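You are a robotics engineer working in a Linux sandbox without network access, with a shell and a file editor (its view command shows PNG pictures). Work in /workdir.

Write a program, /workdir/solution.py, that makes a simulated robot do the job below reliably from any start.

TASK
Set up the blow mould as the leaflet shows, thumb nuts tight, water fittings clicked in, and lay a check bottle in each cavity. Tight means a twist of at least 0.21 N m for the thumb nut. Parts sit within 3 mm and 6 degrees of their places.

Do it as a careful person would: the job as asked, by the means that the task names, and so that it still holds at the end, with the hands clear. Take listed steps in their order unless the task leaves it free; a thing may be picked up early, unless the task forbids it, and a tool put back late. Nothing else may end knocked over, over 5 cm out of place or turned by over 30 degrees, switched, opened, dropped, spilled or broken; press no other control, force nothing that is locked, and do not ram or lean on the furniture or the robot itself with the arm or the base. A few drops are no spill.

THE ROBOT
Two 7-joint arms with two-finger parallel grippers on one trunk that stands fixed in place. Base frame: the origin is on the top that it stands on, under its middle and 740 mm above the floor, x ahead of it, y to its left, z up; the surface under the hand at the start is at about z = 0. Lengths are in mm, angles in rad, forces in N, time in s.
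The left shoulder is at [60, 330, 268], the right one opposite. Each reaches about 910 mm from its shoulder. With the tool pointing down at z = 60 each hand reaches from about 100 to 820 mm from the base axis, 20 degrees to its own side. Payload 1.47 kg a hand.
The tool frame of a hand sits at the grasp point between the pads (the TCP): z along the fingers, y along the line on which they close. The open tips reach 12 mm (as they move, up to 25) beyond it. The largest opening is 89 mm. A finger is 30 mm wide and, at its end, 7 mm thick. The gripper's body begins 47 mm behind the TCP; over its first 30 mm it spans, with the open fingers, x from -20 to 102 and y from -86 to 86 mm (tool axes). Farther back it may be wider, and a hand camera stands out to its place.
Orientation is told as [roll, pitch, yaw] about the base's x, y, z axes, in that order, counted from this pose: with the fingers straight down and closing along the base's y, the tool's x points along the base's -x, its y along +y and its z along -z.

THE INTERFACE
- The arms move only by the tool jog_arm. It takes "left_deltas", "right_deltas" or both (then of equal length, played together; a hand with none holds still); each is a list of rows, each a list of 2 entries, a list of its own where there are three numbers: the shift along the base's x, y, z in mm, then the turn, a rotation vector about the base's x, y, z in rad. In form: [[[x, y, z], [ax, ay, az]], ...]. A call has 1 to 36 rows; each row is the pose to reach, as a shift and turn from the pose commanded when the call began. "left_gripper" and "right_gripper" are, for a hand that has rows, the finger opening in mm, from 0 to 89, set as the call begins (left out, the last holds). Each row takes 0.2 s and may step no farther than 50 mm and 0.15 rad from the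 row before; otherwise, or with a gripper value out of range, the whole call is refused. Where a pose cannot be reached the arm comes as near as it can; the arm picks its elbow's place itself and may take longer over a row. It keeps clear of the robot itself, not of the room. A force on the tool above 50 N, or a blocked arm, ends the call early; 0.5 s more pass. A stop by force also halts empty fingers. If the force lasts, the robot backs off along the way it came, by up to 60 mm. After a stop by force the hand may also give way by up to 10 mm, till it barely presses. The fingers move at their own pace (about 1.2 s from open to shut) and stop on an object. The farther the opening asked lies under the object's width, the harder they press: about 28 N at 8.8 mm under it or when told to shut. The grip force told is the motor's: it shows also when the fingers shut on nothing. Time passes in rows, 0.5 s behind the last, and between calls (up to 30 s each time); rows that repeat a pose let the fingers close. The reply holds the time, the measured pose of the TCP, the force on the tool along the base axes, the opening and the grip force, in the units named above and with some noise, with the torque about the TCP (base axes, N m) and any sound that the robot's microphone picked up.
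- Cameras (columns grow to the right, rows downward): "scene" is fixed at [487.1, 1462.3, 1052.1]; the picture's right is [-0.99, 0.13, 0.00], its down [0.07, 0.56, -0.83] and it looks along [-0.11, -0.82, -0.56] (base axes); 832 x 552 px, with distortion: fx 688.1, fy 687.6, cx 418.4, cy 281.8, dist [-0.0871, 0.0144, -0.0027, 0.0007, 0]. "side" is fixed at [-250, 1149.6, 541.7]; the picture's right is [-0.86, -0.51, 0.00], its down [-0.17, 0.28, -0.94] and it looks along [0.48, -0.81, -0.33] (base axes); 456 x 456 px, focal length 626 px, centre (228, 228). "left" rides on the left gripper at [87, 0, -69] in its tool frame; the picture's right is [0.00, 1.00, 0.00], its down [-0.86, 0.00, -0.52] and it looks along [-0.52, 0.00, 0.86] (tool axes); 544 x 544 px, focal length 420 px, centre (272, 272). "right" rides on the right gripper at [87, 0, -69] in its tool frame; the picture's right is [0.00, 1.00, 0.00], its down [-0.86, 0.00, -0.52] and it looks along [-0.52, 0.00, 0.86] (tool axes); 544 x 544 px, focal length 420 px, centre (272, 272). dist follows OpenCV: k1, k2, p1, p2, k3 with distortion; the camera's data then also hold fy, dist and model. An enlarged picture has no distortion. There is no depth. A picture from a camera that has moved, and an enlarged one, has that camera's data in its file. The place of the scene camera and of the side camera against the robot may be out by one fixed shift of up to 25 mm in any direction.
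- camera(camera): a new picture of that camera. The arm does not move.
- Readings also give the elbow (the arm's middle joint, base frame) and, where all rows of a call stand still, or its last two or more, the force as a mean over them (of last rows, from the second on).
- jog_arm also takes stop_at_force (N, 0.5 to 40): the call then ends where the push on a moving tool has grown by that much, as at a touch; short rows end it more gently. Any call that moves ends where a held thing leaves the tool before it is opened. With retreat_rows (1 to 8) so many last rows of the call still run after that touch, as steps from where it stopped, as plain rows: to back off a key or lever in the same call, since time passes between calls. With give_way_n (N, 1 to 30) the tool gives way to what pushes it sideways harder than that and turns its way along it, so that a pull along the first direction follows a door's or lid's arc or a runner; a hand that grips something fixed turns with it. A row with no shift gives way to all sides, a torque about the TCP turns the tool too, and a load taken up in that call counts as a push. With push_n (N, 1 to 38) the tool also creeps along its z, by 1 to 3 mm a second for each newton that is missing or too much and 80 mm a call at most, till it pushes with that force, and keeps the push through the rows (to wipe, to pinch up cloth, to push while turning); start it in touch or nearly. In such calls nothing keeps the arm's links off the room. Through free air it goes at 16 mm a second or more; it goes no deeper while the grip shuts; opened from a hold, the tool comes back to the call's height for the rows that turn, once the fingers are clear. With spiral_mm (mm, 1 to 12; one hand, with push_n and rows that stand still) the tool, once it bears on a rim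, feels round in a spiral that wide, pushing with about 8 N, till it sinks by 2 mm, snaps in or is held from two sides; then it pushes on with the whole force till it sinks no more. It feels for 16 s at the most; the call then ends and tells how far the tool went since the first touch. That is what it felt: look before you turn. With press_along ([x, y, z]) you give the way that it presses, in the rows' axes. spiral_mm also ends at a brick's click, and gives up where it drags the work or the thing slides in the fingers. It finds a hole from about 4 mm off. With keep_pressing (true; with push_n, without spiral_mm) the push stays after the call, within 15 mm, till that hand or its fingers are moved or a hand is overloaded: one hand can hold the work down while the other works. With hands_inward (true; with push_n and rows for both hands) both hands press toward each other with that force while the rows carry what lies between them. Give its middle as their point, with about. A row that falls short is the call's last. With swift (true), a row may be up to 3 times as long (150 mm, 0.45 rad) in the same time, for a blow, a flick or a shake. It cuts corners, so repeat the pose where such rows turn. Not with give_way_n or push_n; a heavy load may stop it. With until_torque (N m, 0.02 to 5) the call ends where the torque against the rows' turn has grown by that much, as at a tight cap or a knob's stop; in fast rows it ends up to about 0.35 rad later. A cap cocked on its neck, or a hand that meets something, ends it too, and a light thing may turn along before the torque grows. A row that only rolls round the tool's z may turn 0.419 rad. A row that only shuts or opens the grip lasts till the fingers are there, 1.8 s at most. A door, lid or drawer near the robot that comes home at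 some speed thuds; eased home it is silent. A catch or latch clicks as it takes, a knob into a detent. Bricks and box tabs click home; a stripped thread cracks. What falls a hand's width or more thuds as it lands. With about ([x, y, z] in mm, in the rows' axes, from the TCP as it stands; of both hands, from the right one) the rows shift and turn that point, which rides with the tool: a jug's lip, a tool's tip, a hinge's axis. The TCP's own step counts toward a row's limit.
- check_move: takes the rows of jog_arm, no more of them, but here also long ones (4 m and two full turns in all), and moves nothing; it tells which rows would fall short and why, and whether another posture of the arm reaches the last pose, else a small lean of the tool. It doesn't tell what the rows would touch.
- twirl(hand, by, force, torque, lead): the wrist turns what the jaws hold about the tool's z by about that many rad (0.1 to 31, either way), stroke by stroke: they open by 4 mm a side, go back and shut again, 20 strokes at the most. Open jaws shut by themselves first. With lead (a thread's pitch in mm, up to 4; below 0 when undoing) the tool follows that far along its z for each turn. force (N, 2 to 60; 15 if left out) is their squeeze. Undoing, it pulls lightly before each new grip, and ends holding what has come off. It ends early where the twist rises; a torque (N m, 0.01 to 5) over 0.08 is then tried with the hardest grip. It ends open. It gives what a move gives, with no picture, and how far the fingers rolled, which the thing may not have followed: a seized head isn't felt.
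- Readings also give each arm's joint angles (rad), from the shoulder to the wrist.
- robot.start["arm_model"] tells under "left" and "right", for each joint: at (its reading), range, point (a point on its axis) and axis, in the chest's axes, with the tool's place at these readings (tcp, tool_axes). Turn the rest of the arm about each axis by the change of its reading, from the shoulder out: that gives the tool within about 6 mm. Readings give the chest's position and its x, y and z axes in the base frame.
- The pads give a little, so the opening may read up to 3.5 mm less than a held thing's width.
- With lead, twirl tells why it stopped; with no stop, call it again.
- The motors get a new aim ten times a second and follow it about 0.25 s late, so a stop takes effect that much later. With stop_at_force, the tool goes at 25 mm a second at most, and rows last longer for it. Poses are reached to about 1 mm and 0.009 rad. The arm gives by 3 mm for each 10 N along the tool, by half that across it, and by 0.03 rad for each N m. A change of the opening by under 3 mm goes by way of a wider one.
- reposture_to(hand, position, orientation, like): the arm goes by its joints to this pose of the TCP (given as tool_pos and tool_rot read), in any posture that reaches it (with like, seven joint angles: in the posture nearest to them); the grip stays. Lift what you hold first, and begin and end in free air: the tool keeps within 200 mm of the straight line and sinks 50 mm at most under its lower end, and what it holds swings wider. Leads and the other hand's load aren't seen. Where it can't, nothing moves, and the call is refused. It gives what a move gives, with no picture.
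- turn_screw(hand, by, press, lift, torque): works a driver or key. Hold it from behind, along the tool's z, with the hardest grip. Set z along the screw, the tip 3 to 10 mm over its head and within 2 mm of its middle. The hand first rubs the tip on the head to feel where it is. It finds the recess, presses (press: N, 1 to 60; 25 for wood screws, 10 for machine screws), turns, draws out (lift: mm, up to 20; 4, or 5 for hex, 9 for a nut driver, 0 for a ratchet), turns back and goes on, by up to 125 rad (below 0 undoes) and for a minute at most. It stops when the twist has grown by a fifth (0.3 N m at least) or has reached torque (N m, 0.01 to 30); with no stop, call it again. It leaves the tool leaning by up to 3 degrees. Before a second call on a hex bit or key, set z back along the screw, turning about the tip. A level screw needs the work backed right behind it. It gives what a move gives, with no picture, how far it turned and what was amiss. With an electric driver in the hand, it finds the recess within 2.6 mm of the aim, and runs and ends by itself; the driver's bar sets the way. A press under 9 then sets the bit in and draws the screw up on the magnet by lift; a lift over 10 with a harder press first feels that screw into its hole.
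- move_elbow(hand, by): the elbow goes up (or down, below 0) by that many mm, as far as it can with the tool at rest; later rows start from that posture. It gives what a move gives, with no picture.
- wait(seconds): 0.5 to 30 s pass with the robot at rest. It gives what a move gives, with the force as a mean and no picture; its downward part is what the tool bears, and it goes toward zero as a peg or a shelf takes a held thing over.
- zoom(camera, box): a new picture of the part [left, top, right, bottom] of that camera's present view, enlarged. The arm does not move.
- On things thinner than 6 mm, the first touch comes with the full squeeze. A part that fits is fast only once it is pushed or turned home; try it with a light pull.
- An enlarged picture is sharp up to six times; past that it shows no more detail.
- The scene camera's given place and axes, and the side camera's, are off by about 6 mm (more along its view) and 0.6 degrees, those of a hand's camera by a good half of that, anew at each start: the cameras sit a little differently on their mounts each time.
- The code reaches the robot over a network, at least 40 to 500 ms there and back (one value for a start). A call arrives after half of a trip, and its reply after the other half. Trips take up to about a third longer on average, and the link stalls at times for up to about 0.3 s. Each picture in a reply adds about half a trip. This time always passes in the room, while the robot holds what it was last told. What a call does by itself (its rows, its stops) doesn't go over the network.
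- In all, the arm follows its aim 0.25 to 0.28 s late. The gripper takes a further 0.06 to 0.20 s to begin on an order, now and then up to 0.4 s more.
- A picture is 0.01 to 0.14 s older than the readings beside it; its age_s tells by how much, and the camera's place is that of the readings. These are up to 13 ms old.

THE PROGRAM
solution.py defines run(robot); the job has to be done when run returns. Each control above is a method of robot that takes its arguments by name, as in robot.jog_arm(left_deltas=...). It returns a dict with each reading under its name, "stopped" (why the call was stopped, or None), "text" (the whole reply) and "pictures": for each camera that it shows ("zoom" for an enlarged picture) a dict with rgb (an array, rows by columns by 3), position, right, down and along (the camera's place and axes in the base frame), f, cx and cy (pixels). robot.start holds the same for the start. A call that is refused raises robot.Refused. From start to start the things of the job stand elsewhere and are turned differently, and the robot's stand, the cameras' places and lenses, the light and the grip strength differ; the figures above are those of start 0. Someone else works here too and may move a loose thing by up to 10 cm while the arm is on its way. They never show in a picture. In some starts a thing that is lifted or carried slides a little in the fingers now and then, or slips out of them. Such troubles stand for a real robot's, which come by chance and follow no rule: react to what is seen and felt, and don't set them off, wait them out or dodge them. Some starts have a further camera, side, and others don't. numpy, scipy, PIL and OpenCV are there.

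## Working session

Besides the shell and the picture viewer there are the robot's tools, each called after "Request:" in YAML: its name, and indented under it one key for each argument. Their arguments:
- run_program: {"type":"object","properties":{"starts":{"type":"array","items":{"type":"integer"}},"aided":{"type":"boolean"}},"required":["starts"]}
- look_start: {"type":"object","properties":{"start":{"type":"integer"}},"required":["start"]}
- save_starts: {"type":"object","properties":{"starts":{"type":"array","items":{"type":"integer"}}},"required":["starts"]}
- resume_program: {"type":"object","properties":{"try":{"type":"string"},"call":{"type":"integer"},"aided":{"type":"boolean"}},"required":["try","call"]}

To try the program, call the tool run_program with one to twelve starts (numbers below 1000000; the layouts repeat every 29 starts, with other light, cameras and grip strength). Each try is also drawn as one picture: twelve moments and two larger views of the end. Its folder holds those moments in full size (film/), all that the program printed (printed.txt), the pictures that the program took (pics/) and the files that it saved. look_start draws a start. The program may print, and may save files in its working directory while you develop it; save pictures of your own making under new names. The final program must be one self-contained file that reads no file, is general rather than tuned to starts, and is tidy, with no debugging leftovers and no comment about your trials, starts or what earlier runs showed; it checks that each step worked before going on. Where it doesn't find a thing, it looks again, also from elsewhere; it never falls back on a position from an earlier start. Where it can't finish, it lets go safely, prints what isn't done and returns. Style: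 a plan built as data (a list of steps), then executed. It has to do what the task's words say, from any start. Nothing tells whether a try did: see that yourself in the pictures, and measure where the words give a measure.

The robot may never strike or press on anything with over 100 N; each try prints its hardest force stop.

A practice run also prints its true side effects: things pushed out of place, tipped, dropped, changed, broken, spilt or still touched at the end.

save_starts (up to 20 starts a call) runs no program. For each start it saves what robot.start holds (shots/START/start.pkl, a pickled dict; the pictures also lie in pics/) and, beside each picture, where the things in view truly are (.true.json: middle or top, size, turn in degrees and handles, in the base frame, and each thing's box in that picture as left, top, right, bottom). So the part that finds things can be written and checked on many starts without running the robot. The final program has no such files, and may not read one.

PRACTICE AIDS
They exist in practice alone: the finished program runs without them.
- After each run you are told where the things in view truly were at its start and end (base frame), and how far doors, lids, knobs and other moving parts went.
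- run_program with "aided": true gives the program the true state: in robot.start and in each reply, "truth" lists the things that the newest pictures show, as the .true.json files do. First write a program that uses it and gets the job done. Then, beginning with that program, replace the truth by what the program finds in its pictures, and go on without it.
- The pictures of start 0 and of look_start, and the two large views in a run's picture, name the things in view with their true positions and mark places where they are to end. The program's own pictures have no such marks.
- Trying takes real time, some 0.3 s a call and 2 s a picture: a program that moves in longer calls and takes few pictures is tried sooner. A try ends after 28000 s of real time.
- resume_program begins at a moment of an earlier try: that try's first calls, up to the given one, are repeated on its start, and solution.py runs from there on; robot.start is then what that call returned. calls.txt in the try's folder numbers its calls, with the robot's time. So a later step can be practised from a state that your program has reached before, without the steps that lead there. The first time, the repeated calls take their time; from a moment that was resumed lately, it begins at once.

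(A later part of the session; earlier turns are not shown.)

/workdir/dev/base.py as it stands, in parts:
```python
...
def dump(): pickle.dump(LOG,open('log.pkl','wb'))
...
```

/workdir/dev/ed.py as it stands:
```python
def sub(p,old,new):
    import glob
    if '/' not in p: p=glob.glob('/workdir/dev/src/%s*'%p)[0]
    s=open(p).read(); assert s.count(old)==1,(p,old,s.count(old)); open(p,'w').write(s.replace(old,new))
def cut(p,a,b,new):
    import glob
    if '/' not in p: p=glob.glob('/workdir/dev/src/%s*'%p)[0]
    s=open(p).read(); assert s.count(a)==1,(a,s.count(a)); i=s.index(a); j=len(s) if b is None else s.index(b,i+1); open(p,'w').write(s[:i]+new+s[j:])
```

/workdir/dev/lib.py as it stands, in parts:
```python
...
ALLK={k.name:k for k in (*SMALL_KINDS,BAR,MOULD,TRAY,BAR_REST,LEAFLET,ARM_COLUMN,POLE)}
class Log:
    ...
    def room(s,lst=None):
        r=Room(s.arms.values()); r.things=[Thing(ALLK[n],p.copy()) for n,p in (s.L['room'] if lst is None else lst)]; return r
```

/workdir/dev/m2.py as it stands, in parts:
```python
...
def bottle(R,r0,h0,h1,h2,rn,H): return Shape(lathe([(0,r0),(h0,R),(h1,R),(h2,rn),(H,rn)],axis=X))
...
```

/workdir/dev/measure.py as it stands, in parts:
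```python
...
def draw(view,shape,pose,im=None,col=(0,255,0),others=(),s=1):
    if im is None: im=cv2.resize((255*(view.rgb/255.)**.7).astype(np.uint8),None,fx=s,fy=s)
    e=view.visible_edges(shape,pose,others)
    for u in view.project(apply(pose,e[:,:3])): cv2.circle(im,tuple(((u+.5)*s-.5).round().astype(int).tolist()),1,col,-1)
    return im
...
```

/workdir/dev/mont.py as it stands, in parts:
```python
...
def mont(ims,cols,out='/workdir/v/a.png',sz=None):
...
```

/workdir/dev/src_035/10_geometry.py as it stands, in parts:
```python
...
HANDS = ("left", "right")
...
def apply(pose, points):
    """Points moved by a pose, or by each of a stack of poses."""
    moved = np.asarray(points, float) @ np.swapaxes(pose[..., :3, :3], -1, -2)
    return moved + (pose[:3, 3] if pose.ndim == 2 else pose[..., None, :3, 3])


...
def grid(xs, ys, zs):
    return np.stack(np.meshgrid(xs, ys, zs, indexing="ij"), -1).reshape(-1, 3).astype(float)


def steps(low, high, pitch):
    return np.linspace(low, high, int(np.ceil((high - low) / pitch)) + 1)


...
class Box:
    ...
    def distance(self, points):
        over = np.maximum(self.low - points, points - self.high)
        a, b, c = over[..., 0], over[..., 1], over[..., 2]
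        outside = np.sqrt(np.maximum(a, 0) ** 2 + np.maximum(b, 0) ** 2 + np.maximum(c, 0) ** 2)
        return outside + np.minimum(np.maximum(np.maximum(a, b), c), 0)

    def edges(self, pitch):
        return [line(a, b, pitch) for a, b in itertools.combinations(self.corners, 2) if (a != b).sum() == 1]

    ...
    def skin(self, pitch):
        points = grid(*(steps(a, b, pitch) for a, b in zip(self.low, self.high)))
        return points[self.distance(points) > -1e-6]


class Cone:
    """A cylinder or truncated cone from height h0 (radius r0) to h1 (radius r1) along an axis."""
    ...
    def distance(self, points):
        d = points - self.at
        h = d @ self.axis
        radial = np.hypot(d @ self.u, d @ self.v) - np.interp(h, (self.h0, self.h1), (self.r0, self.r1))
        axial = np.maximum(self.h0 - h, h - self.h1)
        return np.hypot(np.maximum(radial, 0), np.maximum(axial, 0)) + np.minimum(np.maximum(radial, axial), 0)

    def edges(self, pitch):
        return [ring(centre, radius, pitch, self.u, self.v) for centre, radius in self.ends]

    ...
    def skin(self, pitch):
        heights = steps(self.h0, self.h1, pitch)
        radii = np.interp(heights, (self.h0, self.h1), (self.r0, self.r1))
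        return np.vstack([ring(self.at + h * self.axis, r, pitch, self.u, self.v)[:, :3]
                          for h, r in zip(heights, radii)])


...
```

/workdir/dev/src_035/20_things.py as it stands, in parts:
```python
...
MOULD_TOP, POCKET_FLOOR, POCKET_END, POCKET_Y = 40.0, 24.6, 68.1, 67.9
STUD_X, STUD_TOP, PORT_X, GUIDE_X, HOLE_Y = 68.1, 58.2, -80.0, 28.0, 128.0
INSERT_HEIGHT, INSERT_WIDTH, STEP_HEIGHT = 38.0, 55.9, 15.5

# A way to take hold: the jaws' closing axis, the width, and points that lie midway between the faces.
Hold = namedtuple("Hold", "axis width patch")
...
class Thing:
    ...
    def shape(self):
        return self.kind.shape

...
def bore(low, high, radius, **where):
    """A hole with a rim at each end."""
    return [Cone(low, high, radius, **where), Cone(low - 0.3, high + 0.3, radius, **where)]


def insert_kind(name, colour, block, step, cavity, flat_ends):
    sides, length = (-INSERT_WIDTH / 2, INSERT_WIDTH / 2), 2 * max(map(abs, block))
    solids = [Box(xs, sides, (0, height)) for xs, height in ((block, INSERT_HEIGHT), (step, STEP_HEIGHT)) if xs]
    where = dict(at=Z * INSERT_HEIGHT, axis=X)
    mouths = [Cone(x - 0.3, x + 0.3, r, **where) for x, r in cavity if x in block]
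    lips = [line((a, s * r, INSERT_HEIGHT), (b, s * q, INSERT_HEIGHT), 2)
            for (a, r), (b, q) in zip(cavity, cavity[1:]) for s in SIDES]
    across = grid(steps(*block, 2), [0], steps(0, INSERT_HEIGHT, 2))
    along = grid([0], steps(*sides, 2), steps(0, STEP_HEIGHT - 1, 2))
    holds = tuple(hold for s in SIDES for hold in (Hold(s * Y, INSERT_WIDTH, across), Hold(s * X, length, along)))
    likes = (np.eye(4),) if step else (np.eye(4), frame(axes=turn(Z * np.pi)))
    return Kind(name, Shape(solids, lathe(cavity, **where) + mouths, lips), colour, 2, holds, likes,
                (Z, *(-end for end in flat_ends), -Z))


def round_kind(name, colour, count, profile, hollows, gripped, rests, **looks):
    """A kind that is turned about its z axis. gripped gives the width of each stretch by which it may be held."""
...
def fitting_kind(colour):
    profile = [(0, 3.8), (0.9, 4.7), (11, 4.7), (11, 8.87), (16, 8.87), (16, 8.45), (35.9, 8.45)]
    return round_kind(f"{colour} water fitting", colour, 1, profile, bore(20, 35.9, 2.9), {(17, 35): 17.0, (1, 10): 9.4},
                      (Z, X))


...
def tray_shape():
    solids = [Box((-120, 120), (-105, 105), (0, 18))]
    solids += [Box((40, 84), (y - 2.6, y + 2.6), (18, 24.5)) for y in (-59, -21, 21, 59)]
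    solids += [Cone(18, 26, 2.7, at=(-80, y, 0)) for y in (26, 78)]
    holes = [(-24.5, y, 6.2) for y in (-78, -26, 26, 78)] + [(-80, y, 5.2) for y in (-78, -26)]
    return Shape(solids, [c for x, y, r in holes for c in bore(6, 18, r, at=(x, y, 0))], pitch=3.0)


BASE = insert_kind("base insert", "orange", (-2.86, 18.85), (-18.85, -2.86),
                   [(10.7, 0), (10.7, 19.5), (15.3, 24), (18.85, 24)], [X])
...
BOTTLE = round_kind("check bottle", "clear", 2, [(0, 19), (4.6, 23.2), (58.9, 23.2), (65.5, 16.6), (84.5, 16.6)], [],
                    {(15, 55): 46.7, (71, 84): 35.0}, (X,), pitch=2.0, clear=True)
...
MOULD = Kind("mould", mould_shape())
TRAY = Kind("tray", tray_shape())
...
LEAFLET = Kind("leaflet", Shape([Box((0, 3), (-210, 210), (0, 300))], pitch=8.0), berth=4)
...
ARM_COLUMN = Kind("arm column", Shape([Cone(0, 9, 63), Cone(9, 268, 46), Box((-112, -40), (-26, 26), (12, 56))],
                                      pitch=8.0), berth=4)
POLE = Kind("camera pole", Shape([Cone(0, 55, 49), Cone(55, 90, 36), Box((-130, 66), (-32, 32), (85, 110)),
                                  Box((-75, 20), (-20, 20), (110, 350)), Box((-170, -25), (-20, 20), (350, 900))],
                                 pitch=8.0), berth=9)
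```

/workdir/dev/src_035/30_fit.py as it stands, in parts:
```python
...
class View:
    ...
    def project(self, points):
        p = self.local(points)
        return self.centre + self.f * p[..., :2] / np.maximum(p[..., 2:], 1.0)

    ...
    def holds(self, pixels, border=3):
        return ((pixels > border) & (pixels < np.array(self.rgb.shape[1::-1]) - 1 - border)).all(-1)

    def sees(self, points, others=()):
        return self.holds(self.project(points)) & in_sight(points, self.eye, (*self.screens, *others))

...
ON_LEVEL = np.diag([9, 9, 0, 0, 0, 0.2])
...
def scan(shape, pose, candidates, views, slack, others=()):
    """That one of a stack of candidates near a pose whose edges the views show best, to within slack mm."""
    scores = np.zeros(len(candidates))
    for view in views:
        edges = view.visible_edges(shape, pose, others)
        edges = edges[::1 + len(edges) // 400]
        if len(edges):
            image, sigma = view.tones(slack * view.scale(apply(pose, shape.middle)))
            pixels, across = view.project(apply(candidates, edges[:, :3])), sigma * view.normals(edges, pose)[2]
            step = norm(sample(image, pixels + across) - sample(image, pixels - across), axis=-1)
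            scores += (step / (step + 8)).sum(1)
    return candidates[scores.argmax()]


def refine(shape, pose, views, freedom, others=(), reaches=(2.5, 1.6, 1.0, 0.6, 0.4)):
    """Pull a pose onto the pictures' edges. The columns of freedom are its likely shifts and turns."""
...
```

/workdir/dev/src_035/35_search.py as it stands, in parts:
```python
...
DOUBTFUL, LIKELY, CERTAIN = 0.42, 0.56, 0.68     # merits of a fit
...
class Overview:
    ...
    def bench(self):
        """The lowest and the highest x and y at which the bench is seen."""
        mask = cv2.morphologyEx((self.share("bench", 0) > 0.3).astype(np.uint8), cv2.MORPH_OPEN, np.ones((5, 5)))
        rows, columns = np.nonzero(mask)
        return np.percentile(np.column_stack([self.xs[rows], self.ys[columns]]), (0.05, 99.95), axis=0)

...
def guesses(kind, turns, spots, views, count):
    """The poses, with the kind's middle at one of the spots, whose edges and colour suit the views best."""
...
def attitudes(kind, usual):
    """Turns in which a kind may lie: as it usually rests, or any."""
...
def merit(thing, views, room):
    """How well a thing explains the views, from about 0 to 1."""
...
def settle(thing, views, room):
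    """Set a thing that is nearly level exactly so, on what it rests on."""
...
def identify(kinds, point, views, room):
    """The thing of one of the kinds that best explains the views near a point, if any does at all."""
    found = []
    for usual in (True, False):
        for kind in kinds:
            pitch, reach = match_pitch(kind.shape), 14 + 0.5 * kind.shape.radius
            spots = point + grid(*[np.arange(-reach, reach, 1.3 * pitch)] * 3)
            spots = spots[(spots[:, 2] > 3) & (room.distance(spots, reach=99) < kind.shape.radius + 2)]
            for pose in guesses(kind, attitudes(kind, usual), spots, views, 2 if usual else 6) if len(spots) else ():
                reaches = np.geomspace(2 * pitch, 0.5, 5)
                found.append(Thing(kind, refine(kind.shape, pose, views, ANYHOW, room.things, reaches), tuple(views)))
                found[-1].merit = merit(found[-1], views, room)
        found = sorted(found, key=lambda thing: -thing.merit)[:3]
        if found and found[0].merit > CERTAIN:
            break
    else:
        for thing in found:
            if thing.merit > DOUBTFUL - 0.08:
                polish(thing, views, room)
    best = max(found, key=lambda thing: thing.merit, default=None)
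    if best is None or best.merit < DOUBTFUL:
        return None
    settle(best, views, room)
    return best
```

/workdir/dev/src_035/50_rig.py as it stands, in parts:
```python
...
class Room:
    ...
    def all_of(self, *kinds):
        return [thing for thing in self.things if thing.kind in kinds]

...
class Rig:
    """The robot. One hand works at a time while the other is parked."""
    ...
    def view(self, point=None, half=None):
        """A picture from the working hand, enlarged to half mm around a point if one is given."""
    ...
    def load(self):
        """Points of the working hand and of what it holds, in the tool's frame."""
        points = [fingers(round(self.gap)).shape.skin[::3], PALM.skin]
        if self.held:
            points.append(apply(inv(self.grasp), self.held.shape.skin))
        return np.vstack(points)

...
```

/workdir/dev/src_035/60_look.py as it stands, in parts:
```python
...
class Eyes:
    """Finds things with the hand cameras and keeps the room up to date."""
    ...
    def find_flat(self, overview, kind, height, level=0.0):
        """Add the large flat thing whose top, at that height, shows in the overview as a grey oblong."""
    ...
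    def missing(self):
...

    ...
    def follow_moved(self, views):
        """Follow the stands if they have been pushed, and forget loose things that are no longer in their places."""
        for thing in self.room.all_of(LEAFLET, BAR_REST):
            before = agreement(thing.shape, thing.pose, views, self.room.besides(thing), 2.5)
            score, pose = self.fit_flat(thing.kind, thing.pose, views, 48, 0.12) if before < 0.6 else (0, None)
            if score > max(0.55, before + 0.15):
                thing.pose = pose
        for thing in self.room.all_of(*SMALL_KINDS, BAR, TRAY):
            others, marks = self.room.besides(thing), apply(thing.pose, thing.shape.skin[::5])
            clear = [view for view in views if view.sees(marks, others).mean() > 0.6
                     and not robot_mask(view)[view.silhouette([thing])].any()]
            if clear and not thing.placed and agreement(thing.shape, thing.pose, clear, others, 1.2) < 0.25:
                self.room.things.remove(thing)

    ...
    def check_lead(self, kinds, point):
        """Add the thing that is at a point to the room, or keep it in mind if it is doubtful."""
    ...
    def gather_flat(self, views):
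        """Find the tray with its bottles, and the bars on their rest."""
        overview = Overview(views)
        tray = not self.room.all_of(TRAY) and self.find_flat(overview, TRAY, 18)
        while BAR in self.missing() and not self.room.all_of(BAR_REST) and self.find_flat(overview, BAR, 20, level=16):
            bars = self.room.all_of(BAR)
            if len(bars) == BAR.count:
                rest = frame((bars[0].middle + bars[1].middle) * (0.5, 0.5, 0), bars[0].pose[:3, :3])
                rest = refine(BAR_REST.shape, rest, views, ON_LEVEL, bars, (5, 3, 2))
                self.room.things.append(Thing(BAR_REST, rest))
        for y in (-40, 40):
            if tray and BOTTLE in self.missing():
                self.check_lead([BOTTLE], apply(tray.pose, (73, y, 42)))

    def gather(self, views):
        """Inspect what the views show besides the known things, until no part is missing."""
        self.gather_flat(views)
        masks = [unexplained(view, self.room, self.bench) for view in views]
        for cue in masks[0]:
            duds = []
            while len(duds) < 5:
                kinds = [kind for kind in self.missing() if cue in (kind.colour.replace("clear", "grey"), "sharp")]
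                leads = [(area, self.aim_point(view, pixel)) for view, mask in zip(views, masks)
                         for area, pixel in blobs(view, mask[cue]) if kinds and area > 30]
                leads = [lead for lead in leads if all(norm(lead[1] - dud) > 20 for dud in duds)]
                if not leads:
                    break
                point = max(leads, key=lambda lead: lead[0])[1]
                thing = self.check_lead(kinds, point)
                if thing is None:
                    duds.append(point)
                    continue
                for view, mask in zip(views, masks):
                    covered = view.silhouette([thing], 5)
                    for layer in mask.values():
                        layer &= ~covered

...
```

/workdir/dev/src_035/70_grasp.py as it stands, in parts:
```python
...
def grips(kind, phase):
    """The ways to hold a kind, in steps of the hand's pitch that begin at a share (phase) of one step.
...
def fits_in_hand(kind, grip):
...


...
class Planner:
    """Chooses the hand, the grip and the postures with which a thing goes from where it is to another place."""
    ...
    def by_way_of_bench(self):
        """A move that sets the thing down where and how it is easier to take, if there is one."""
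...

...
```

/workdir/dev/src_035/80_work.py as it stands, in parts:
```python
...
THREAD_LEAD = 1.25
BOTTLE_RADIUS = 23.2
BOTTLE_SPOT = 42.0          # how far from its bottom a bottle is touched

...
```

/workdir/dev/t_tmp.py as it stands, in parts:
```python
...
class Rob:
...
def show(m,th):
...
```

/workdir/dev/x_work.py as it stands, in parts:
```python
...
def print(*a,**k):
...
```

View /workdir/v/a.png

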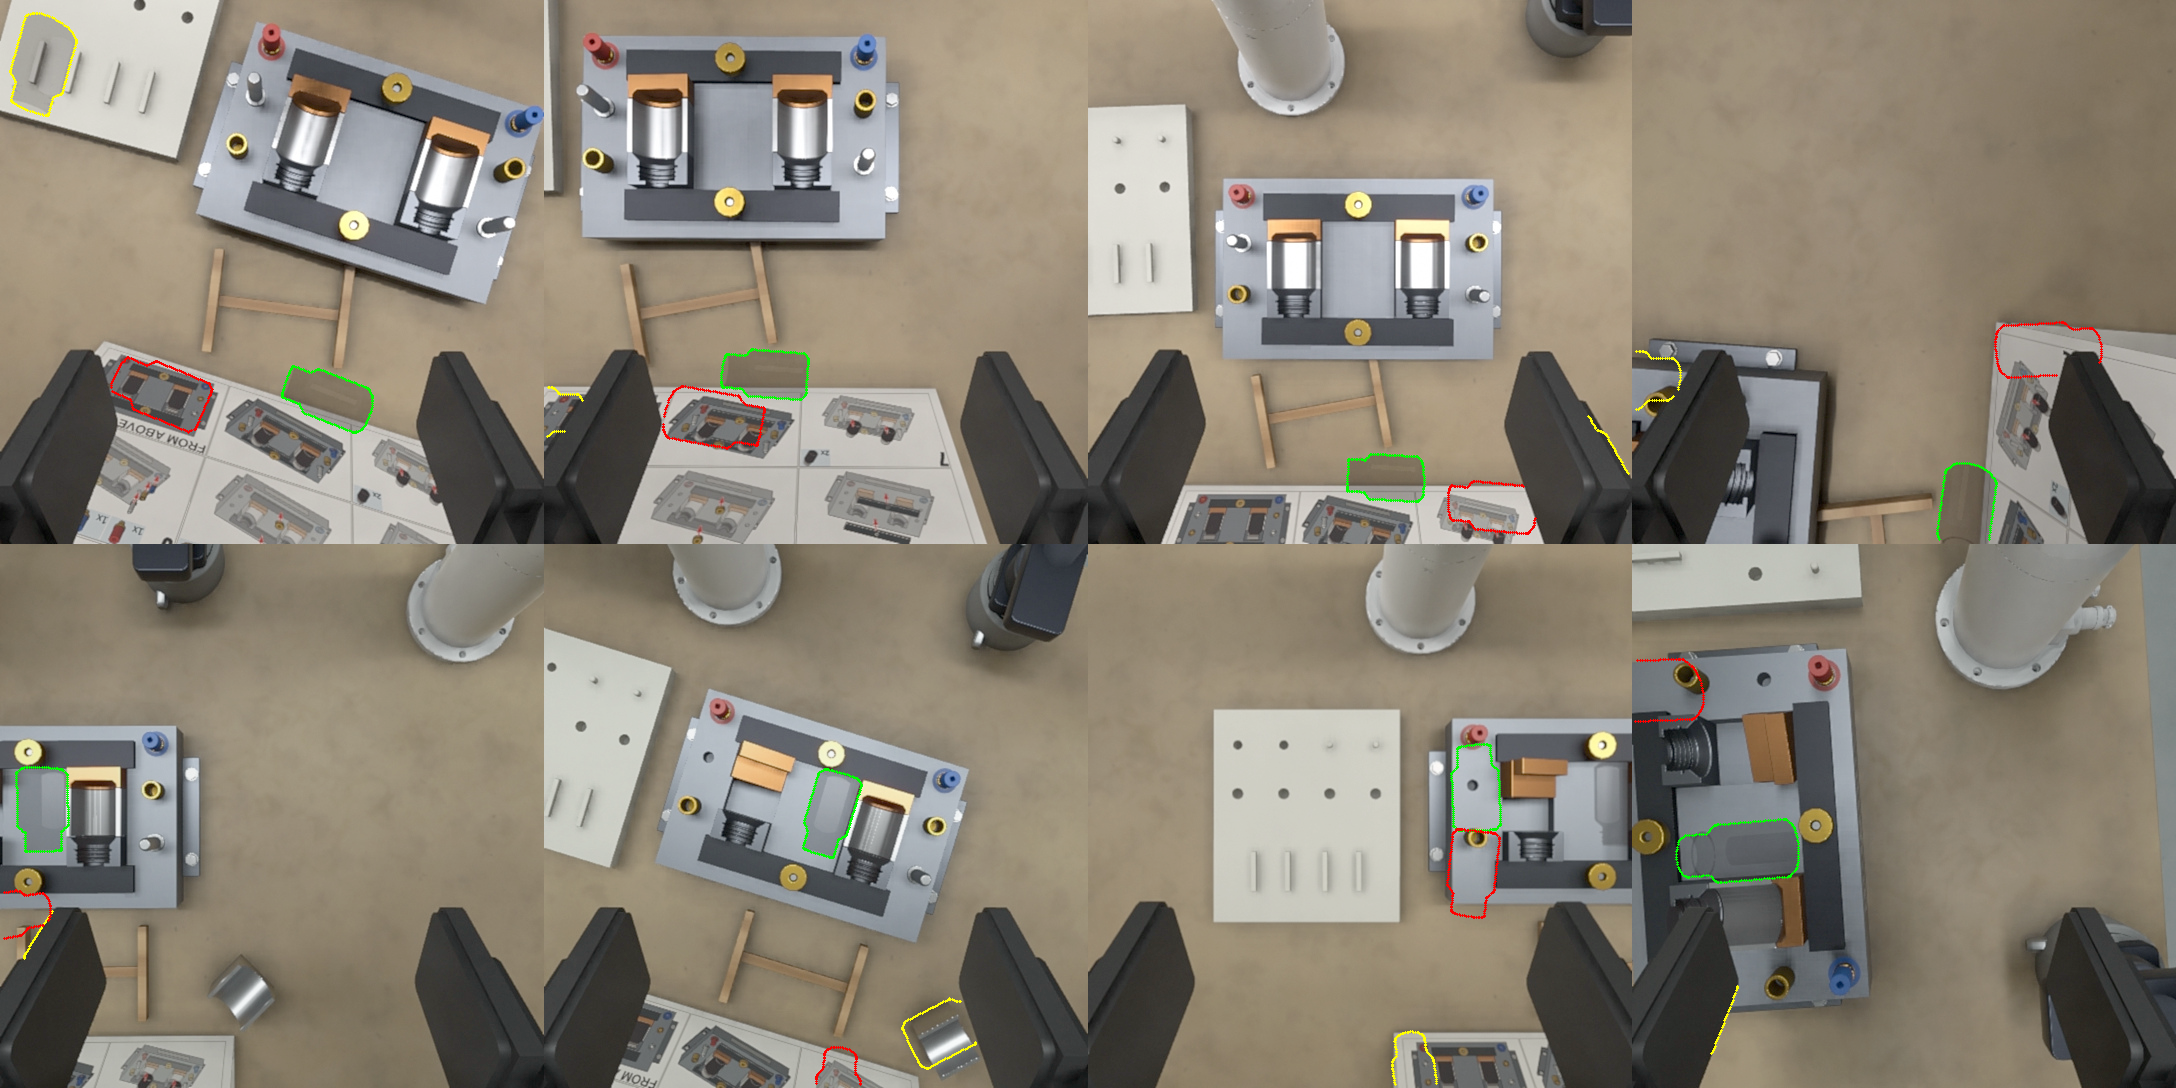

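```bash
cd /workdir && cp -r dev/src dev/src_035b && cat > /tmp/e1.py <<'EOF'
exec(open('/workdir/dev/ed.py').read())
sub('35','''    settle(best, views, room)
    return best
''','''    settle(best, views, room)
    return best


def bottle_leads(view, room, bench):
    """The lying bottles that a wide picture may show. Being clear, they are told by their outline alone."""
    spots = grid(steps(*bench[:, 0], 4), steps(*bench[:, 1], 4), BOTTLE_RADIUS + np.array([0, TRAY_TOP, MOULD_TOP]))
    spots = spots[view.holds(view.project(spots))]
    spots = spots[abs(room.distance(spots, room.all_of(LEAFLET), 40) - BOTTLE_RADIUS) < 6]
    spots = spots[view.sees(spots, room.all_of(LEAFLET, ARM_COLUMN, POLE))]
    tiles = spots // (120, 120, 50)
    for tile in np.unique(tiles, axis=0):
        pose = guesses(BOTTLE, attitudes(BOTTLE, True), spots[(tiles == tile).all(1)], [view], 1)[0]
        lead = Thing(BOTTLE, refine(BOTTLE.shape, pose, [view], ON_LEVEL, room.things, (5, 3, 1.5)))
        lead.merit = merit(lead, [view], room)
        if lead.merit > LIKELY and view.sees(apply(lead.pose, BOTTLE.shape.skin[::9])).mean() > 0.5:
            yield lead
''')
sub('20','''INSERT_HEIGHT, INSERT_WIDTH, STEP_HEIGHT = 38.0, 55.9, 15.5
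''','''INSERT_HEIGHT, INSERT_WIDTH, STEP_HEIGHT = 38.0, 55.9, 15.5
TRAY_TOP, BOTTLE_RADIUS = 18.0, 23.2
''')
sub('20','''    solids = [Box((-120, 120), (-105, 105), (0, 18))]
    solids += [Box((40, 84), (y - 2.6, y + 2.6), (18, 24.5)) for y in (-59, -21, 21, 59)]
    solids += [Cone(18, 26, 2.7, at=(-80, y, 0)) for y in (26, 78)]
''','''    solids = [Box((-120, 120), (-105, 105), (0, TRAY_TOP))]
    solids += [Box((40, 84), (y - 2.6, y + 2.6), (TRAY_TOP, 24.5)) for y in (-59, -21, 21, 59)]
    solids += [Cone(TRAY_TOP, 26, 2.7, at=(-80, y, 0)) for y in (26, 78)]
''')
sub('20','bore(6, 18, r, at','bore(6, TRAY_TOP, r, at')
sub('20','''    return round_kind(f"{colour} water fitting", colour, 1, profile, bore(20, 35.9, 2.9), {(17, 35): 17.0, (1, 10): 9.4},
                      (Z, X))''','''    return round_kind(f"{colour} water fitting", colour, 1, profile, bore(20, 35.9, 2.9),
                      {(17, 35): 17.0, (1, 10): 9.4}, (Z, X))''')
sub('80','BOTTLE_RADIUS = 23.2\n','')
sub('60','self.find_flat(overview, TRAY, 18)','self.find_flat(overview, TRAY, TRAY_TOP)')
sub('60','''    def gather(self, views):
        """Inspect what the views show besides the known things, until no part is missing."""
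        self.gather_flat(views)
''','''    def gather_bottles(self, views):
        """Inspect the few places that look most like a bottle."""
        leads = [lead for view in views for lead in bottle_leads(view, self.room, self.bench)]
        for _ in range(4):
            if leads and BOTTLE in self.missing():
                point = max(leads, key=lambda lead: lead.merit).middle
                leads = [lead for lead in leads if norm(lead.middle - point) > 30]
                self.check_lead([BOTTLE], point)

    def gather(self, views):
        """Inspect what the views show besides the known things, until no part is missing."""
        self.gather_flat(views)
        if BOTTLE in self.missing():
            self.gather_bottles(views)
''')
sub('60','if cue in (kind.colour.replace("clear", "grey"), "sharp")]','if cue in (kind.colour, "sharp")]')
sub('30','edges = edges[::1 + len(edges) // 400]','edges = edges[::1 + len(edges) // min(400, 1_500_000 // len(candidates))]')
sub('60','views, 48, 0.12) if','views, 48, 0.4) if')
EOF
python3 /tmp/e1.py && grep -n "identify#44[3-6]" -B14 -A6 runs/035_start2/verbose.txt | cut -c1-220 | sed -n 1,70p
```

```text
3266-   #3585 repos r    -> [ 395.4 -301.   220.3] E [-0.5 -0.2  0.3] F [0.2 0.5 0.3] gap 88.2 
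3267-  identify#438 ['pin'] [ 416. -225.   15.] -> None 4.5s
3268-   #3587 repos r    -> [ 436.6 -158.7  220.2] E [0.  1.  0.2] F [-0.3  0.1  1.4] gap 88.2 
3269-   #3589 repos r    -> [471.8 -27.7 220.4] E [-0.1  0.1  0.4] F [ 0.6 -0.6 -0.1] gap 88.2 
3270-  identify#439 ['pin'] [416. -84.  15.] -> None 2.4s
3271-   #3591 repos r    -> [400.5 -79.5 233.9] E [-0.3 -0.1 -0.1] F [ 0.4 -0.9 -0.4] gap 88.2 
3272-  identify#440 ['pin'] [416. -84.  15.] -> None 2.9s
3273-   #3593 repos r    -> [ 252.  -175.9  260.5] E [-0.1 -0.5 -0.5] F [ 0.  -0.2  1. ] gap 88.2 
3274-   #3595 repos r    -> [ 384.4 -210.5  261. ] E [0.4 0.2 0. ] F [-0.8  0.7  0.2] gap 88.2 
3275-  identify#441 ['pin'] [ 308. -231.   56.] -> None 2.8s
3276-   #3597 repos r    -> [ 287.5 -306.7  261.3] E [0.  0.5 0.3] F [-0.4  0.   0.3] gap 88.2 
3277-  identify#442 ['pin'] [ 308. -231.   56.] -> None 4.0s
3278-   #3599 repos r    -> [ 288.3 -277.1  261.6] E [0.6 0.5 0.6] F [-0.4  0.4 -0.3] gap 88.2 
3279-   #3601 repos r    -> [ 287.4 -125.3  261.2] E [-0.3  0.1  0.2] F [-0.4  0.2 -0.4] gap 88.2 
3280:  identify#443 ['pin'] [ 308. -201.   56.] -> guide pin [ 316.9 -220.9   66.1] tilt 91 merit 0.51 5.8s
3281-   #3603 repos r    -> [ 393.7 -200.3  270.8] E [0.7 0.2 0.1] F [-0.5 -0.4  0.9] gap 88.2 
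3282:  identify#444 ['pin'] [ 308. -201.   56.] -> None 4.6s
3283-FAILED guide pin on the red side gave up on the guide pin on the red side
3284-== STEP check bottle on the blue side call 3604 real 9317
3285- move check bottle [ 383. -421.   42.] w47 right c2.0(1.3 0.1 0.7) tilt 0->0 open 14 tip [-4.  0. 35.] end [268. -82.  69.] 6s
3286-   #3605 jog_a r [0. 0. 0.] 1 {'right_gripper': 60.7} -> [ 393.4 -200.1  270.8] E [0.4 0.4 0.1] F [-0.1  0.  -0.5] gap 60.2 right_mean force: [0.03, 0.14, 0.05]
3287-   #3606 repos r    -> [ 375.2 -420.8  117.4] E [-0.3 -0.   0.1] F [ 0.7 -0.1  0.2] gap 60.2 
3288-  sight v1080 check bottle shift [-0.43  0.15  0.  ] turn 0.008 merit 0.83
--
3348-   #3665 jog_a r [-33.8 250.  -24.2] 11 {'stop_at_force': 8} -> [ 288.1 -105.6  114.9] E [  19.3 -137.5   16.8] F [-0.6 -1.1  4. ] gap 46.6 stopped in row 6 (right hand): touch
3349-   #3666 jog_a r [0. 0. 0.] 1 {'right_gripper': 60.6} -> [ 287.7 -106.2  112.4] E [ 0.2 -0.2  1. ] F [-0.3  0.1  0.5] gap 60.2 right_mean force: [0.04, -0.13, 0.69]
3350-DROP check bottle [ 295. -105.  102.] in mould [-10.  45. 102.]
3351-check bottle on the red side: dropped.
3352-   #3667 repos r    -> [ 287.6 -105.9  172.1] E [ 0.1  0.4 -0.2] F [0.  0.2 0.3] gap 60.2 
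3353-   #3668 repos r    -> [ 309.5 -218.5  154.8] E [-0.1 -0.4  0.4] F [ 0.3 -0.1  0.6] gap 60.2 
3354-   #3669 jog_a r [0. 0. 0.] 1 {'right_gripper': 0.0} -> [ 309.4 -218.1  154.6] E [-0.2  0.   0.2] F [-0.4  0.9 -0.1] gap 0.4 right_mean force: [-0.21, -0.18, -0.06]
3355-   #3670 jog_a r [  0.   0. -30.] 8 {'stop_at_force': 2.5} -> [ 309.4 -217.9  124.1] E [-0.2  0.2 -0.3] F [-0.2  0.2 -1.1] gap 0.4 
3356-   #3671 jog_a r [  0.   0. -21.] 21 {'stop_at_force': 2.5} -> [ 309.7 -218.   103.2] E [ 0.1  0.1 -0.2] F [ 1.1 -0.7 -0.5] gap 0.4 
3357-   #3672 jog_a r [ 0.  0. 51.] 6  -> [ 309.7 -218.5  155. ] E [ 0.1 -0.4  0.6] F [-0.2 -0.4  0.1] gap 0.4 
3358-  feel False excess 41.7
3359-   #3673 repos r    -> [ 350.9 -160.6  307. ] E [-0.1  0.5  0.3] F [0.  0.4 0.3] gap 0.4 
3360-   #3674 jog_a r [0. 0. 0.] 1 {'right_gripper': 89.0} -> [ 350.9 -160.8  306.7] E [-0.1  0.3 -0. ] F [0.  0.7 0.1] gap 88.9 right_mean force: [0.2, 0.11, -0.03]
3361-   #3676 repos r    -> [316.1 -29.2 306.4] E [ 0.4  0.1 -0.3] F [-0.1 -0.6 -0.2] gap 88.9 
3362:  identify#445 ['bottle'] [ 295. -105.  102.] -> None 3.1s
3363-   #3678 repos r    -> [ 218.7 -125.8  306.4] E [-0.5 -0.  -0.3] F [-0.2 -0.2 -0.4] gap 88.9 
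3364:  identify#446 ['bottle'] [ 295. -105.  102.] -> None 3.3s
3365-   #3680 repos r    -> [ 334.3 -175.   345.8] E [ 0.2  0.4 -0. ] F [ 0.4  0.  -0.5] gap 88.9 
3366-   #3682 repos r    -> [334.3 -36.3 345.5] E [ 0.2 -0.9 -0.3] F [-0.2 -0.2 -0.7] gap 88.9 
3367-   #3684 repos r    -> [ 143.3 -147.5  274.6] E [ 0.8  0.6 -0.1] F [ 0.  -0.3  0.2] gap 88.9 
3368-   #3685 repos r    -> [  63.  -103.1  244.5] E [-0.1  0.8 -0.5] F [-0.2  1.1  0.1] gap 88.9 
3369-   #3686 repos r    -> [  38.2 -103.2  219.5] E [ 0.1  0.7 -0.5] F [0.3 0.  0.1] gap 88.9 
3370-   #3688 repos r    -> [  38.6 -102.7  329.8] E [0.6 0.6 0. ] F [-0.2  0.2 -0.7] gap 88.9 
```

```bash
cd /workdir && cat > dev/t_tmp2.py <<'EOF'
exec(open('/workdir/dev/t_tmp.py').read().split("if __name__")[0])
g=Log('035_start2'); I=g.L['ident']
for k in (22,24,26,30,39):
    d=I[k]; print(k,d['kinds'],d['views'],d['got'] and (d['got'][0],d['got'][1].round(2).tolist()))
d=I[24]; pickle.dump(dict(room=d['room'],got=d['got'],bench=g.L['bench']),open('/tmp/case24.pkl','wb'))
mont([draw(g.view(n),BASE.shape,d['got'][1]) for n in d['views']],3)
EOF
python3 dev/t_tmp2.py
```

```text
22 ['base insert'] [62, 63] ('base insert', [[-0.22, 0.56, 0.8, 258.53], [-0.29, 0.75, -0.6, -217.19], [-0.93, -0.36, 0.0, 51.53], [0.0, 0.0, 0.0, 1.0]])
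24 ['base insert'] [67, 68] ('base insert', [[-0.22, 0.55, 0.8, 258.49], [-0.29, 0.75, -0.59, -216.89], [-0.93, -0.36, 0.0, 51.97], [0.0, 0.0, 0.0, 1.0]])
26 ['base insert'] [70, 71] ('base insert', [[-0.01, 0.0, 1.0, 334.86], [-0.29, 0.96, -0.0, -215.32], [-0.96, -0.29, -0.01, 50.65], [0.0, 0.0, 0.0, 1.0]])
30 ['base insert'] [78, 79] ('base insert', [[-0.01, -0.0, 1.0, 334.79], [-0.29, 0.96, -0.0, -215.7], [-0.96, -0.29, -0.01, 50.58], [0.0, 0.0, 0.0, 1.0]])
39 ['base insert'] [94, 95, 96] ('base insert', [[0.0, 0.0, 1.0, 242.06], [-0.29, 0.96, -0.0, -215.52], [-0.96, -0.29, 0.0, 50.07], [0.0, 0.0, 0.0, 1.0]])
```

View /workdir/v/a.png

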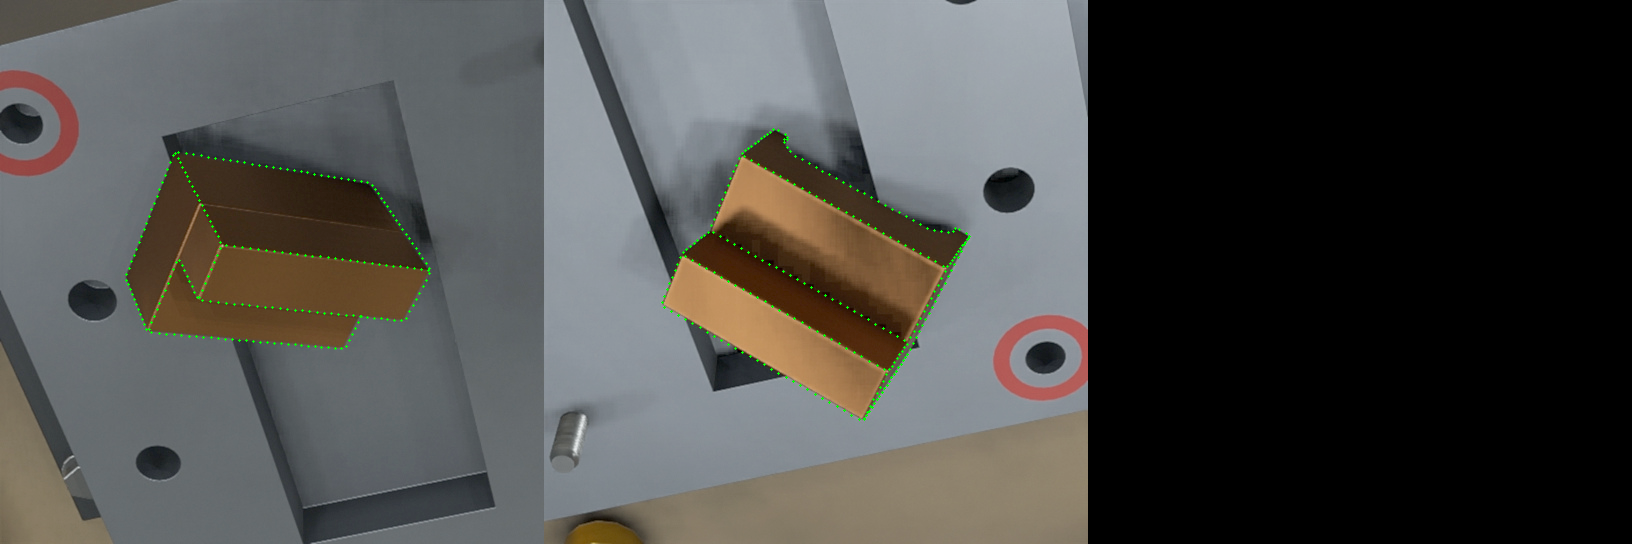

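```bash
cd /workdir && grep -n "identify#22 " -B12 -A40 runs/035_start2/verbose.txt | grep -v "repos" | cut -c1-200 | head -50; cat > dev/t_tmp2.py <<'EOF'
exec(open('/workdir/dev/t_tmp.py').read().split("if __name__")[0])
d=pickle.load(open('/tmp/case24.pkl','rb'))
rig=Rig(Rob(2)); rig.room.things=[Thing(ALLK[n],p.copy()) for n,p in d['room']]; eyes=Eyes(rig); eyes.bench=d['bench']; eyes.mould=rig.room.all_of(MOULD)[0]
th=Thing(BASE,d['got'][1]); rig.room.things.append(th)
P=Planner(eyes,th,[]); import collections; st=collections.Counter()
for grip in grips(BASE,0.):
    c,o=P.room_at_start(grip)
    if not np.isfinite(c.min()): st['room']+=1; continue
    if not fits_in_hand(BASE,grip): st['fit']+=1; continue
    r=[P.start(h,grip).cost for h in HANDS]; st[np.isfinite(r).any()]+=1
print(st)
t=time.time(); m=P.by_way_of_bench(); print(m and show(m,th),time.time()-t)
EOF
python3 dev/t_tmp2.py
```

```text
152-   #183 jog_a l [0. 0. 0.] 1 {'left_gripper': 0.0} -> [317.4 273.4  42.9] E [0.3 0.3 0.3] F [-0.8  0.6  0.4] gap 56.0 left_mean force: [0.32, -0.17, 0.24]
153-   #184 jog_a l [-0.   0.  75.1] 16 {'stop_at_force': 15} -> [316.9 272.7 118.1] E [-0.2 -0.4  0.4] F [ 0.6  0.1 -4. ] gap 56.0 
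156-   #187 jog_a l [ 0.  0. 12.] 1 {'stop_at_force': 8} -> [ 263.1 -217.7  129.5] E [-0.5  0.5 -0.1] F [-0.3  0.1 -4.8] gap 56.0 
157-   #189 jog_a l [-12.3   0.3   2.4] 6 {'stop_at_force': 8} -> [ 251.6 -217.6  131.8] E [ 0.3  0.3 -0.2] F [-0.4 -0.2 -5.1] gap 56.0 
158-   #190 jog_a l [0. 0. 0.] 1 {'left_gripper': 70.0} -> [ 251.3 -217.6  132. ] E [ 0.   0.3 -0. ] F [-0.3  0.  -0.7] gap 69.4 left_mean force: [-0.18, 0.21, -1.05]
159-DROP base insert [ 241. -215.  109.] in mould [-64. -65. 109.]
160-base insert on the red side: dropped.
162-   #192 jog_a l [0. 0. 0.] 1 {'left_gripper': 89.0} -> [ 316.8 -235.4  260.1] E [-0.2  0.3  0.3] F [-0.4 -0.3  0. ] gap 88.9 left_mean force: [0.09, -0.05, 0.11]
164:  identify#22 ['base'] [ 241. -215.   55.] -> base insert [ 273.8 -228.5   51.6] tilt 90 merit 0.82 3.8s
166-  identify#23 ['base'] [ 241. -215.   55.] -> base insert [ 273.8 -228.3   51.7] tilt 90 merit 0.80 4.8s
171-  identify#24 ['base'] [ 274. -228.   52.] -> base insert [ 273.8 -228.2   52. ] tilt 90 merit 0.82 5.3s
173-  identify#25 ['base'] [ 274. -228.   52.] -> base insert [ 273.9 -228.3   52.1] tilt 90 merit 0.78 7.9s
174- SHOVE base insert [ 274. -228.   52.] ('left', 'c1.1', array([ 225., -228.,   83.]), array([100.,   0.,   0.]), 'tilt 0') 5s
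175-   #208 jog_a l [0. 0. 0.] 1 {'left_gripper': 0.0} -> [ 294.3 -152.   256.5] E [ 0.1  0.1 -0.1] F [-1.5  0.3 -0.5] gap 0.0 left_mean force: [0.04, 0.04, 0.07]
177-   #210 jog_a l [  0.    0.  -34.8] 7 {'stop_at_force': 4.0} -> [ 224.7 -228.1   98.7] E [-0.5  0.2 -0.2] F [ 0.7  0.1 -0.6] gap 0.0 
178-   #211 jog_a l [ 0.3 -0.1  0.1] 1  -> [ 224.8 -228.1   98.9] E [-0.7  0.3 -0.2] F [0.3 0.6 0. ] gap 0.0 
179-   #212 jog_a l [  0.   0. -16.] 7 {'stop_at_force': 4.0} -> [ 225.7 -228.5   82.5] E [ 0.2 -0.1 -0.6] F [ 0.9 -0.1 -0.5] gap 0.0 
180-   #213 jog_a l [99.7  0.1 -0.1] 25 {'stop_at_force': 9} -> [ 320.1 -228.7   83.1] E [-5.1 -0.4  0.2] F [-1.3  0.  -0.3] gap 0.0 stopped in row 25 (left hand): touch
181-   #214 jog_a l [-4.  0.  0.] 1  -> [ 316.2 -228.4   83.2] E [ 0.1 -0.2  0.3] F [-0.3  0.  -0.3] gap 0.0 
182-   #215 jog_a l [ 0.   0.  16.1] 4 {'stop_at_force': 15} -> [ 315.9 -229.1   98.8] E [-0.2 -0.9 -0.2] F [ 0.1 -0.4  0.1] gap 0.0 
184-   #217 jog_a l [0. 0. 0.] 1 {'left_gripper': 89.0} -> [ 292.3 -208.1  256.6] E [-0.4  0.2 -0.1] F [ 0.2 -0.9 -0.8] gap 89.0 left_mean force: [-0.03, -0.03, 0.22]
186-  identify#26 ['base'] [ 369. -229.   52.] -> base insert [ 353.9 -215.4   50.5] tilt 90 merit 0.85 4.5s
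188-  identify#27 ['base'] [ 369. -229.   52.] -> base insert [ 353.8 -215.4   50.5] tilt 90 merit 0.82 5.6s
196-  identify#28 ['base'] [ 354. -215.   51.] -> base insert [ 354.1 -216.1   50.7] tilt 90 merit 0.85 6.4s
198-  identify#29 ['base'] [ 354. -215.   51.] -> base insert [ 354.2 -216.1   50.7] tilt 90 merit 0.82 8.4s
199- SHOVE base insert [ 354. -216.   51.] ('left', 'c1.1', array([ 316., -216.,   81.]), array([100.,   0.,   0.]), 'tilt 0') 6s
202-   #238 jog_a l [0. 0. 0.] 1 {'left_gripper': 0.0} -> [116.8 831.4 408.7] E [-0.3  0.  -0.6] F [ 0.  -0.4  0.4] gap 0.0 left_mean force: [-0.29, 0.04, -0.04]
Counter({'room': 6720})
None 10.31231164932251
```

```bash
cd /workdir && cat > /tmp/e2.py <<'EOF'
exec(open('/workdir/dev/ed.py').read())
sub('20','''    solids = [Box(xs, sides, (0, height)) for xs, height in ((block, INSERT_HEIGHT), (step, STEP_HEIGHT)) if xs]
''','''    pieces = [(xs, height) for xs, height in ((block, INSERT_HEIGHT), (step, STEP_HEIGHT)) if xs]
    solids = [Box(xs, sides, (0, height)) for xs, height in pieces]
''')
sub('20','''    across = grid(steps(*block, 2), [0], steps(0, INSERT_HEIGHT, 2))
''','''    across = np.vstack([grid(steps(*xs, 2), [0], steps(0, height, 2)) for xs, height in pieces])
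''')
EOF
python3 /tmp/e2.py; python3 dev/t_tmp2.py; cat dev/t_drop.py; cat dev/t_plan.py | head -40
```

```text
Counter({'room': 6276, np.True_: 439, np.False_: 3})
l c6.0(2.4 1.9 1.7) tilt 36->60 open 14 tcp [-12.   0.  17.] end [400. 239.   0.] 0.5772151947021484
# drop parts at random, settle them quasi-statically, and see whether the planner can take them
__name__='x'; exec(open('/workdir/dev/t_tmp.py').read())
from scipy.optimize import minimize
import re,os
def settle_pose(kind,pose,room,rng):
    sh=kind.shape; skin=sh.skin[::max(1,len(sh.skin)//260)]; skin=np.vstack([skin,sh.corners[::max(1,len(sh.corners)//120)]]); skin=skin[sh.distance(skin)<.1]
    def parts(p):
        m=apply(p,sh.middle); return [(inv(t.pose),t.shape) for t in room.things if t.shape.bulk_distance(apply(inv(t.pose),m))<sh.radius+25]
    def pen(p,near):
        s=apply(p,skin); d=s[:,2]
        for b,h in near: d=np.minimum(d,h.distance(apply(b,s)))
        return d
    near=parts(pose)
    for _ in range(200):
        d=pen(pose,near).min()
        if d<.2: break
        pose=shifted(pose,-Z*max(d*.9,.3)); near=parts(pose)
    for k in (1,1,5,5,20):
        near=parts(pose); m=apply(pose,sh.middle)
        P=lambda x: shifted(turned(pose,x[3:]/sh.radius,m),x[:3])
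        f=lambda x: x[2]+k*np.sum(np.minimum(pen(P(x),near),0)**2)/3+.004*x@x
        pose=P(minimize(f,np.zeros(6),method='L-BFGS-B',options=dict(maxiter=60,eps=1e-3)).x)
    return shifted(pose,Z*max(0,-pen(pose,parts(pose)).min()))
def case(seed):
    rng=np.random.default_rng(seed)
    runs=[r for r in sorted(glob.glob('/workdir/runs/034_*')+glob.glob('/workdir/runs/029_*'))]
    r=runs[rng.integers(len(runs))]; st=re.findall(r'== STEP (.*) call (\d+)',open(r+'/verbose.txt').read())
    name,call=st[rng.integers(len(st))]; step=[s for s in PLAN if s.name==name][0]
    run=os.path.basename(r); rig,eyes,P=setup(run,int(call)); d=pickle.load(open('%s/snap%s.pkl'%(r,call),'rb'))
    for t,x in zip(rig.room.things,d['room']): t.placed=x[2]
    goal=eyes.mould.pose@step.place; loose=[t for t in rig.room.all_of(step.kind) if not t.placed]
    if not loose: return None
    th=min(loose,key=lambda t:norm((t.pose-goal)[:3,3])); rig.room.things.remove(th)
    u=rng.random(); share=0 if u<.55 else 1 if u>.85 else rng.random()
    xy=th.middle*(1-share)+apply(goal,th.shape.middle)*share+rng.normal(size=3)*(18 if not th.kind.is_round else 30)
    spin=turn(rng.normal(size=3)*(.35 if not th.kind.is_round or th.kind is BOTTLE else .9))@th.pose[:3,:3]
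    pose=frame(np.array([*xy[:2],150])-spin@th.shape.middle,spin)
    f='/workdir/v/drops/%d.npy'%seed
    if not os.path.exists(f): np.save(f,settle_pose(th.kind,pose,rig.room,rng))
    th.pose=np.load(f)
    if th.middle[2]>90: return None
    rig.room.things.append(th)
    return run,call,rig,eyes,P,th,step,goal,share
def attempt(eyes,th,step,goal,depth=0):
    P=Planner(eyes,th,[]); ends=shifted(goal,Z*step.drop)@np.array(step.kind.likes)
    if P.direct(ends,axial=step.kind is NUT): return 'direct'
    m=P.by_way_of_bench()
    if not m:
        t=time.time(); s=P.shove()
        if s:
            d=(s.end-s.start)[:3,3]; p0=th.pose; th.pose=shifted(p0,d-3*unit(d)); th.pose=settle_pose(th.kind,th.pose,eyes.room,None) if depth<2 else th.pose
            return 'shove c%.1f %s %.0fs > '%(s.cost,d.round(),time.time()-t)+(attempt(eyes,th,step,goal,depth+1) if depth<2 else 'NONE')
    return 'bench'+' endwise'*int(abs(m.grip.pose[2,1])>.9)+' %.1f'%m.cost if m else 'NONE'
if sys.argv[0].endswith('t_drop.py'):
  for seed in eval(sys.argv[1]):
    t=time.time(); c=case(seed)
    if c is None: continue
    run,call,rig,eyes,P,th,step,goal,share=c; t1=time.time()
    print(seed,run,call,th.kind.name,'share %.1f'%share,th.middle.round(0),'in mould',apply(inv(eyes.mould.pose),th.middle).round(0),'tilt %.0f'%np.degrees(angle(th.pose[:3,:3]@th.kind.rests[0],Z)),attempt(eyes,th,step,goal),'%.0f+%.0fs'%(t1-t,time.time()-t1),flush=True)
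exec(open('/workdir/dev/lib.py').read())
class Rob:
    def __init__(s,l): s.start=startpkl(l)
def show(m,th):
    a,b=m.start.place@m.grip.pose,m.end.place@m.grip.pose
    return '%s c%.1f(%.1f %.1f %.1f) tilt %.0f->%.0f open %.0f tcp %s end %s'%(m.hand[0],m.cost,m.grip.cost,m.start.cost,m.end.cost,np.degrees(np.arccos(-a[2,2]*.99999)),np.degrees(np.arccos(-b[2,2]*.99999)),m.start.opening-m.grip.width,(m.grip.pose[:3,3]+tip(m.grip.width)*m.grip.pose[:3,2]).round(0),m.end.place[:3,3].round(0))
quiet=sys.argv[1]=='q'
for run in sys.argv[1+quiet:]:
    g=Log(run); l=int(glob.glob('/workdir/runs/%s*'%run)[0].split('start')[1])%29
    rig=Rig(Rob(l)); rig.arms=g.arms; rig.room=g.room(g.L.get('surveyed')); eyes=Eyes(rig); eyes.bench=g.L['bench'] if 'bench' in g.L else np.array([[-50,-600],[650,700.]]); P=Planner(rig,eyes); room=rig.room; eyes.mould=room.all_of(MOULD)[0]
    mould=room.all_of(MOULD)[0]; print('==',run); T=time.time()
    for st in PLAN:
        c=[t for t in room.all_of(st.kind) if not t.placed]
        if not c: continue
        goal=mould.pose@st.place; th=min(c,key=lambda t:norm(t.middle-goal[:3,3])); t=time.time()
        ends=shifted(goal,Z*st.drop)@np.array(st.kind.likes); ms=[]; p0=th.pose
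        for _ in range(3):
            m=P.direct(th,ends,st.kind is NUT)
            if m: ms.append(m); break
            try: m=P.by_way_of_bench(th)
            except Trouble: ms=[]; break
            ms.append(m); th.pose=m.end.place
            if st.kind is NUT and .5<th.pose[2,2]<.9: th.pose=frame(th.pose[:3,3]*(1,1,0))
        th.pose=p0
        if not quiet or len(ms)!=1 or ms[0].cost>5 or time.time()-t>15: print('%-12s'%st.kind.name[:12],th.middle.round(0),'%.0f'%np.degrees(angle(th.pose[:3,:3]@th.kind.rests[0],Z)),'%.1fs'%(time.time()-t),' || '.join(show(m,th) for m in ms) or 'NONE',flush=True)
        th.pose=goal; th.placed=True
        if ms: rig.hand=ms[-1].hand
    print('   %.0fs'%(time.time()-T))
```

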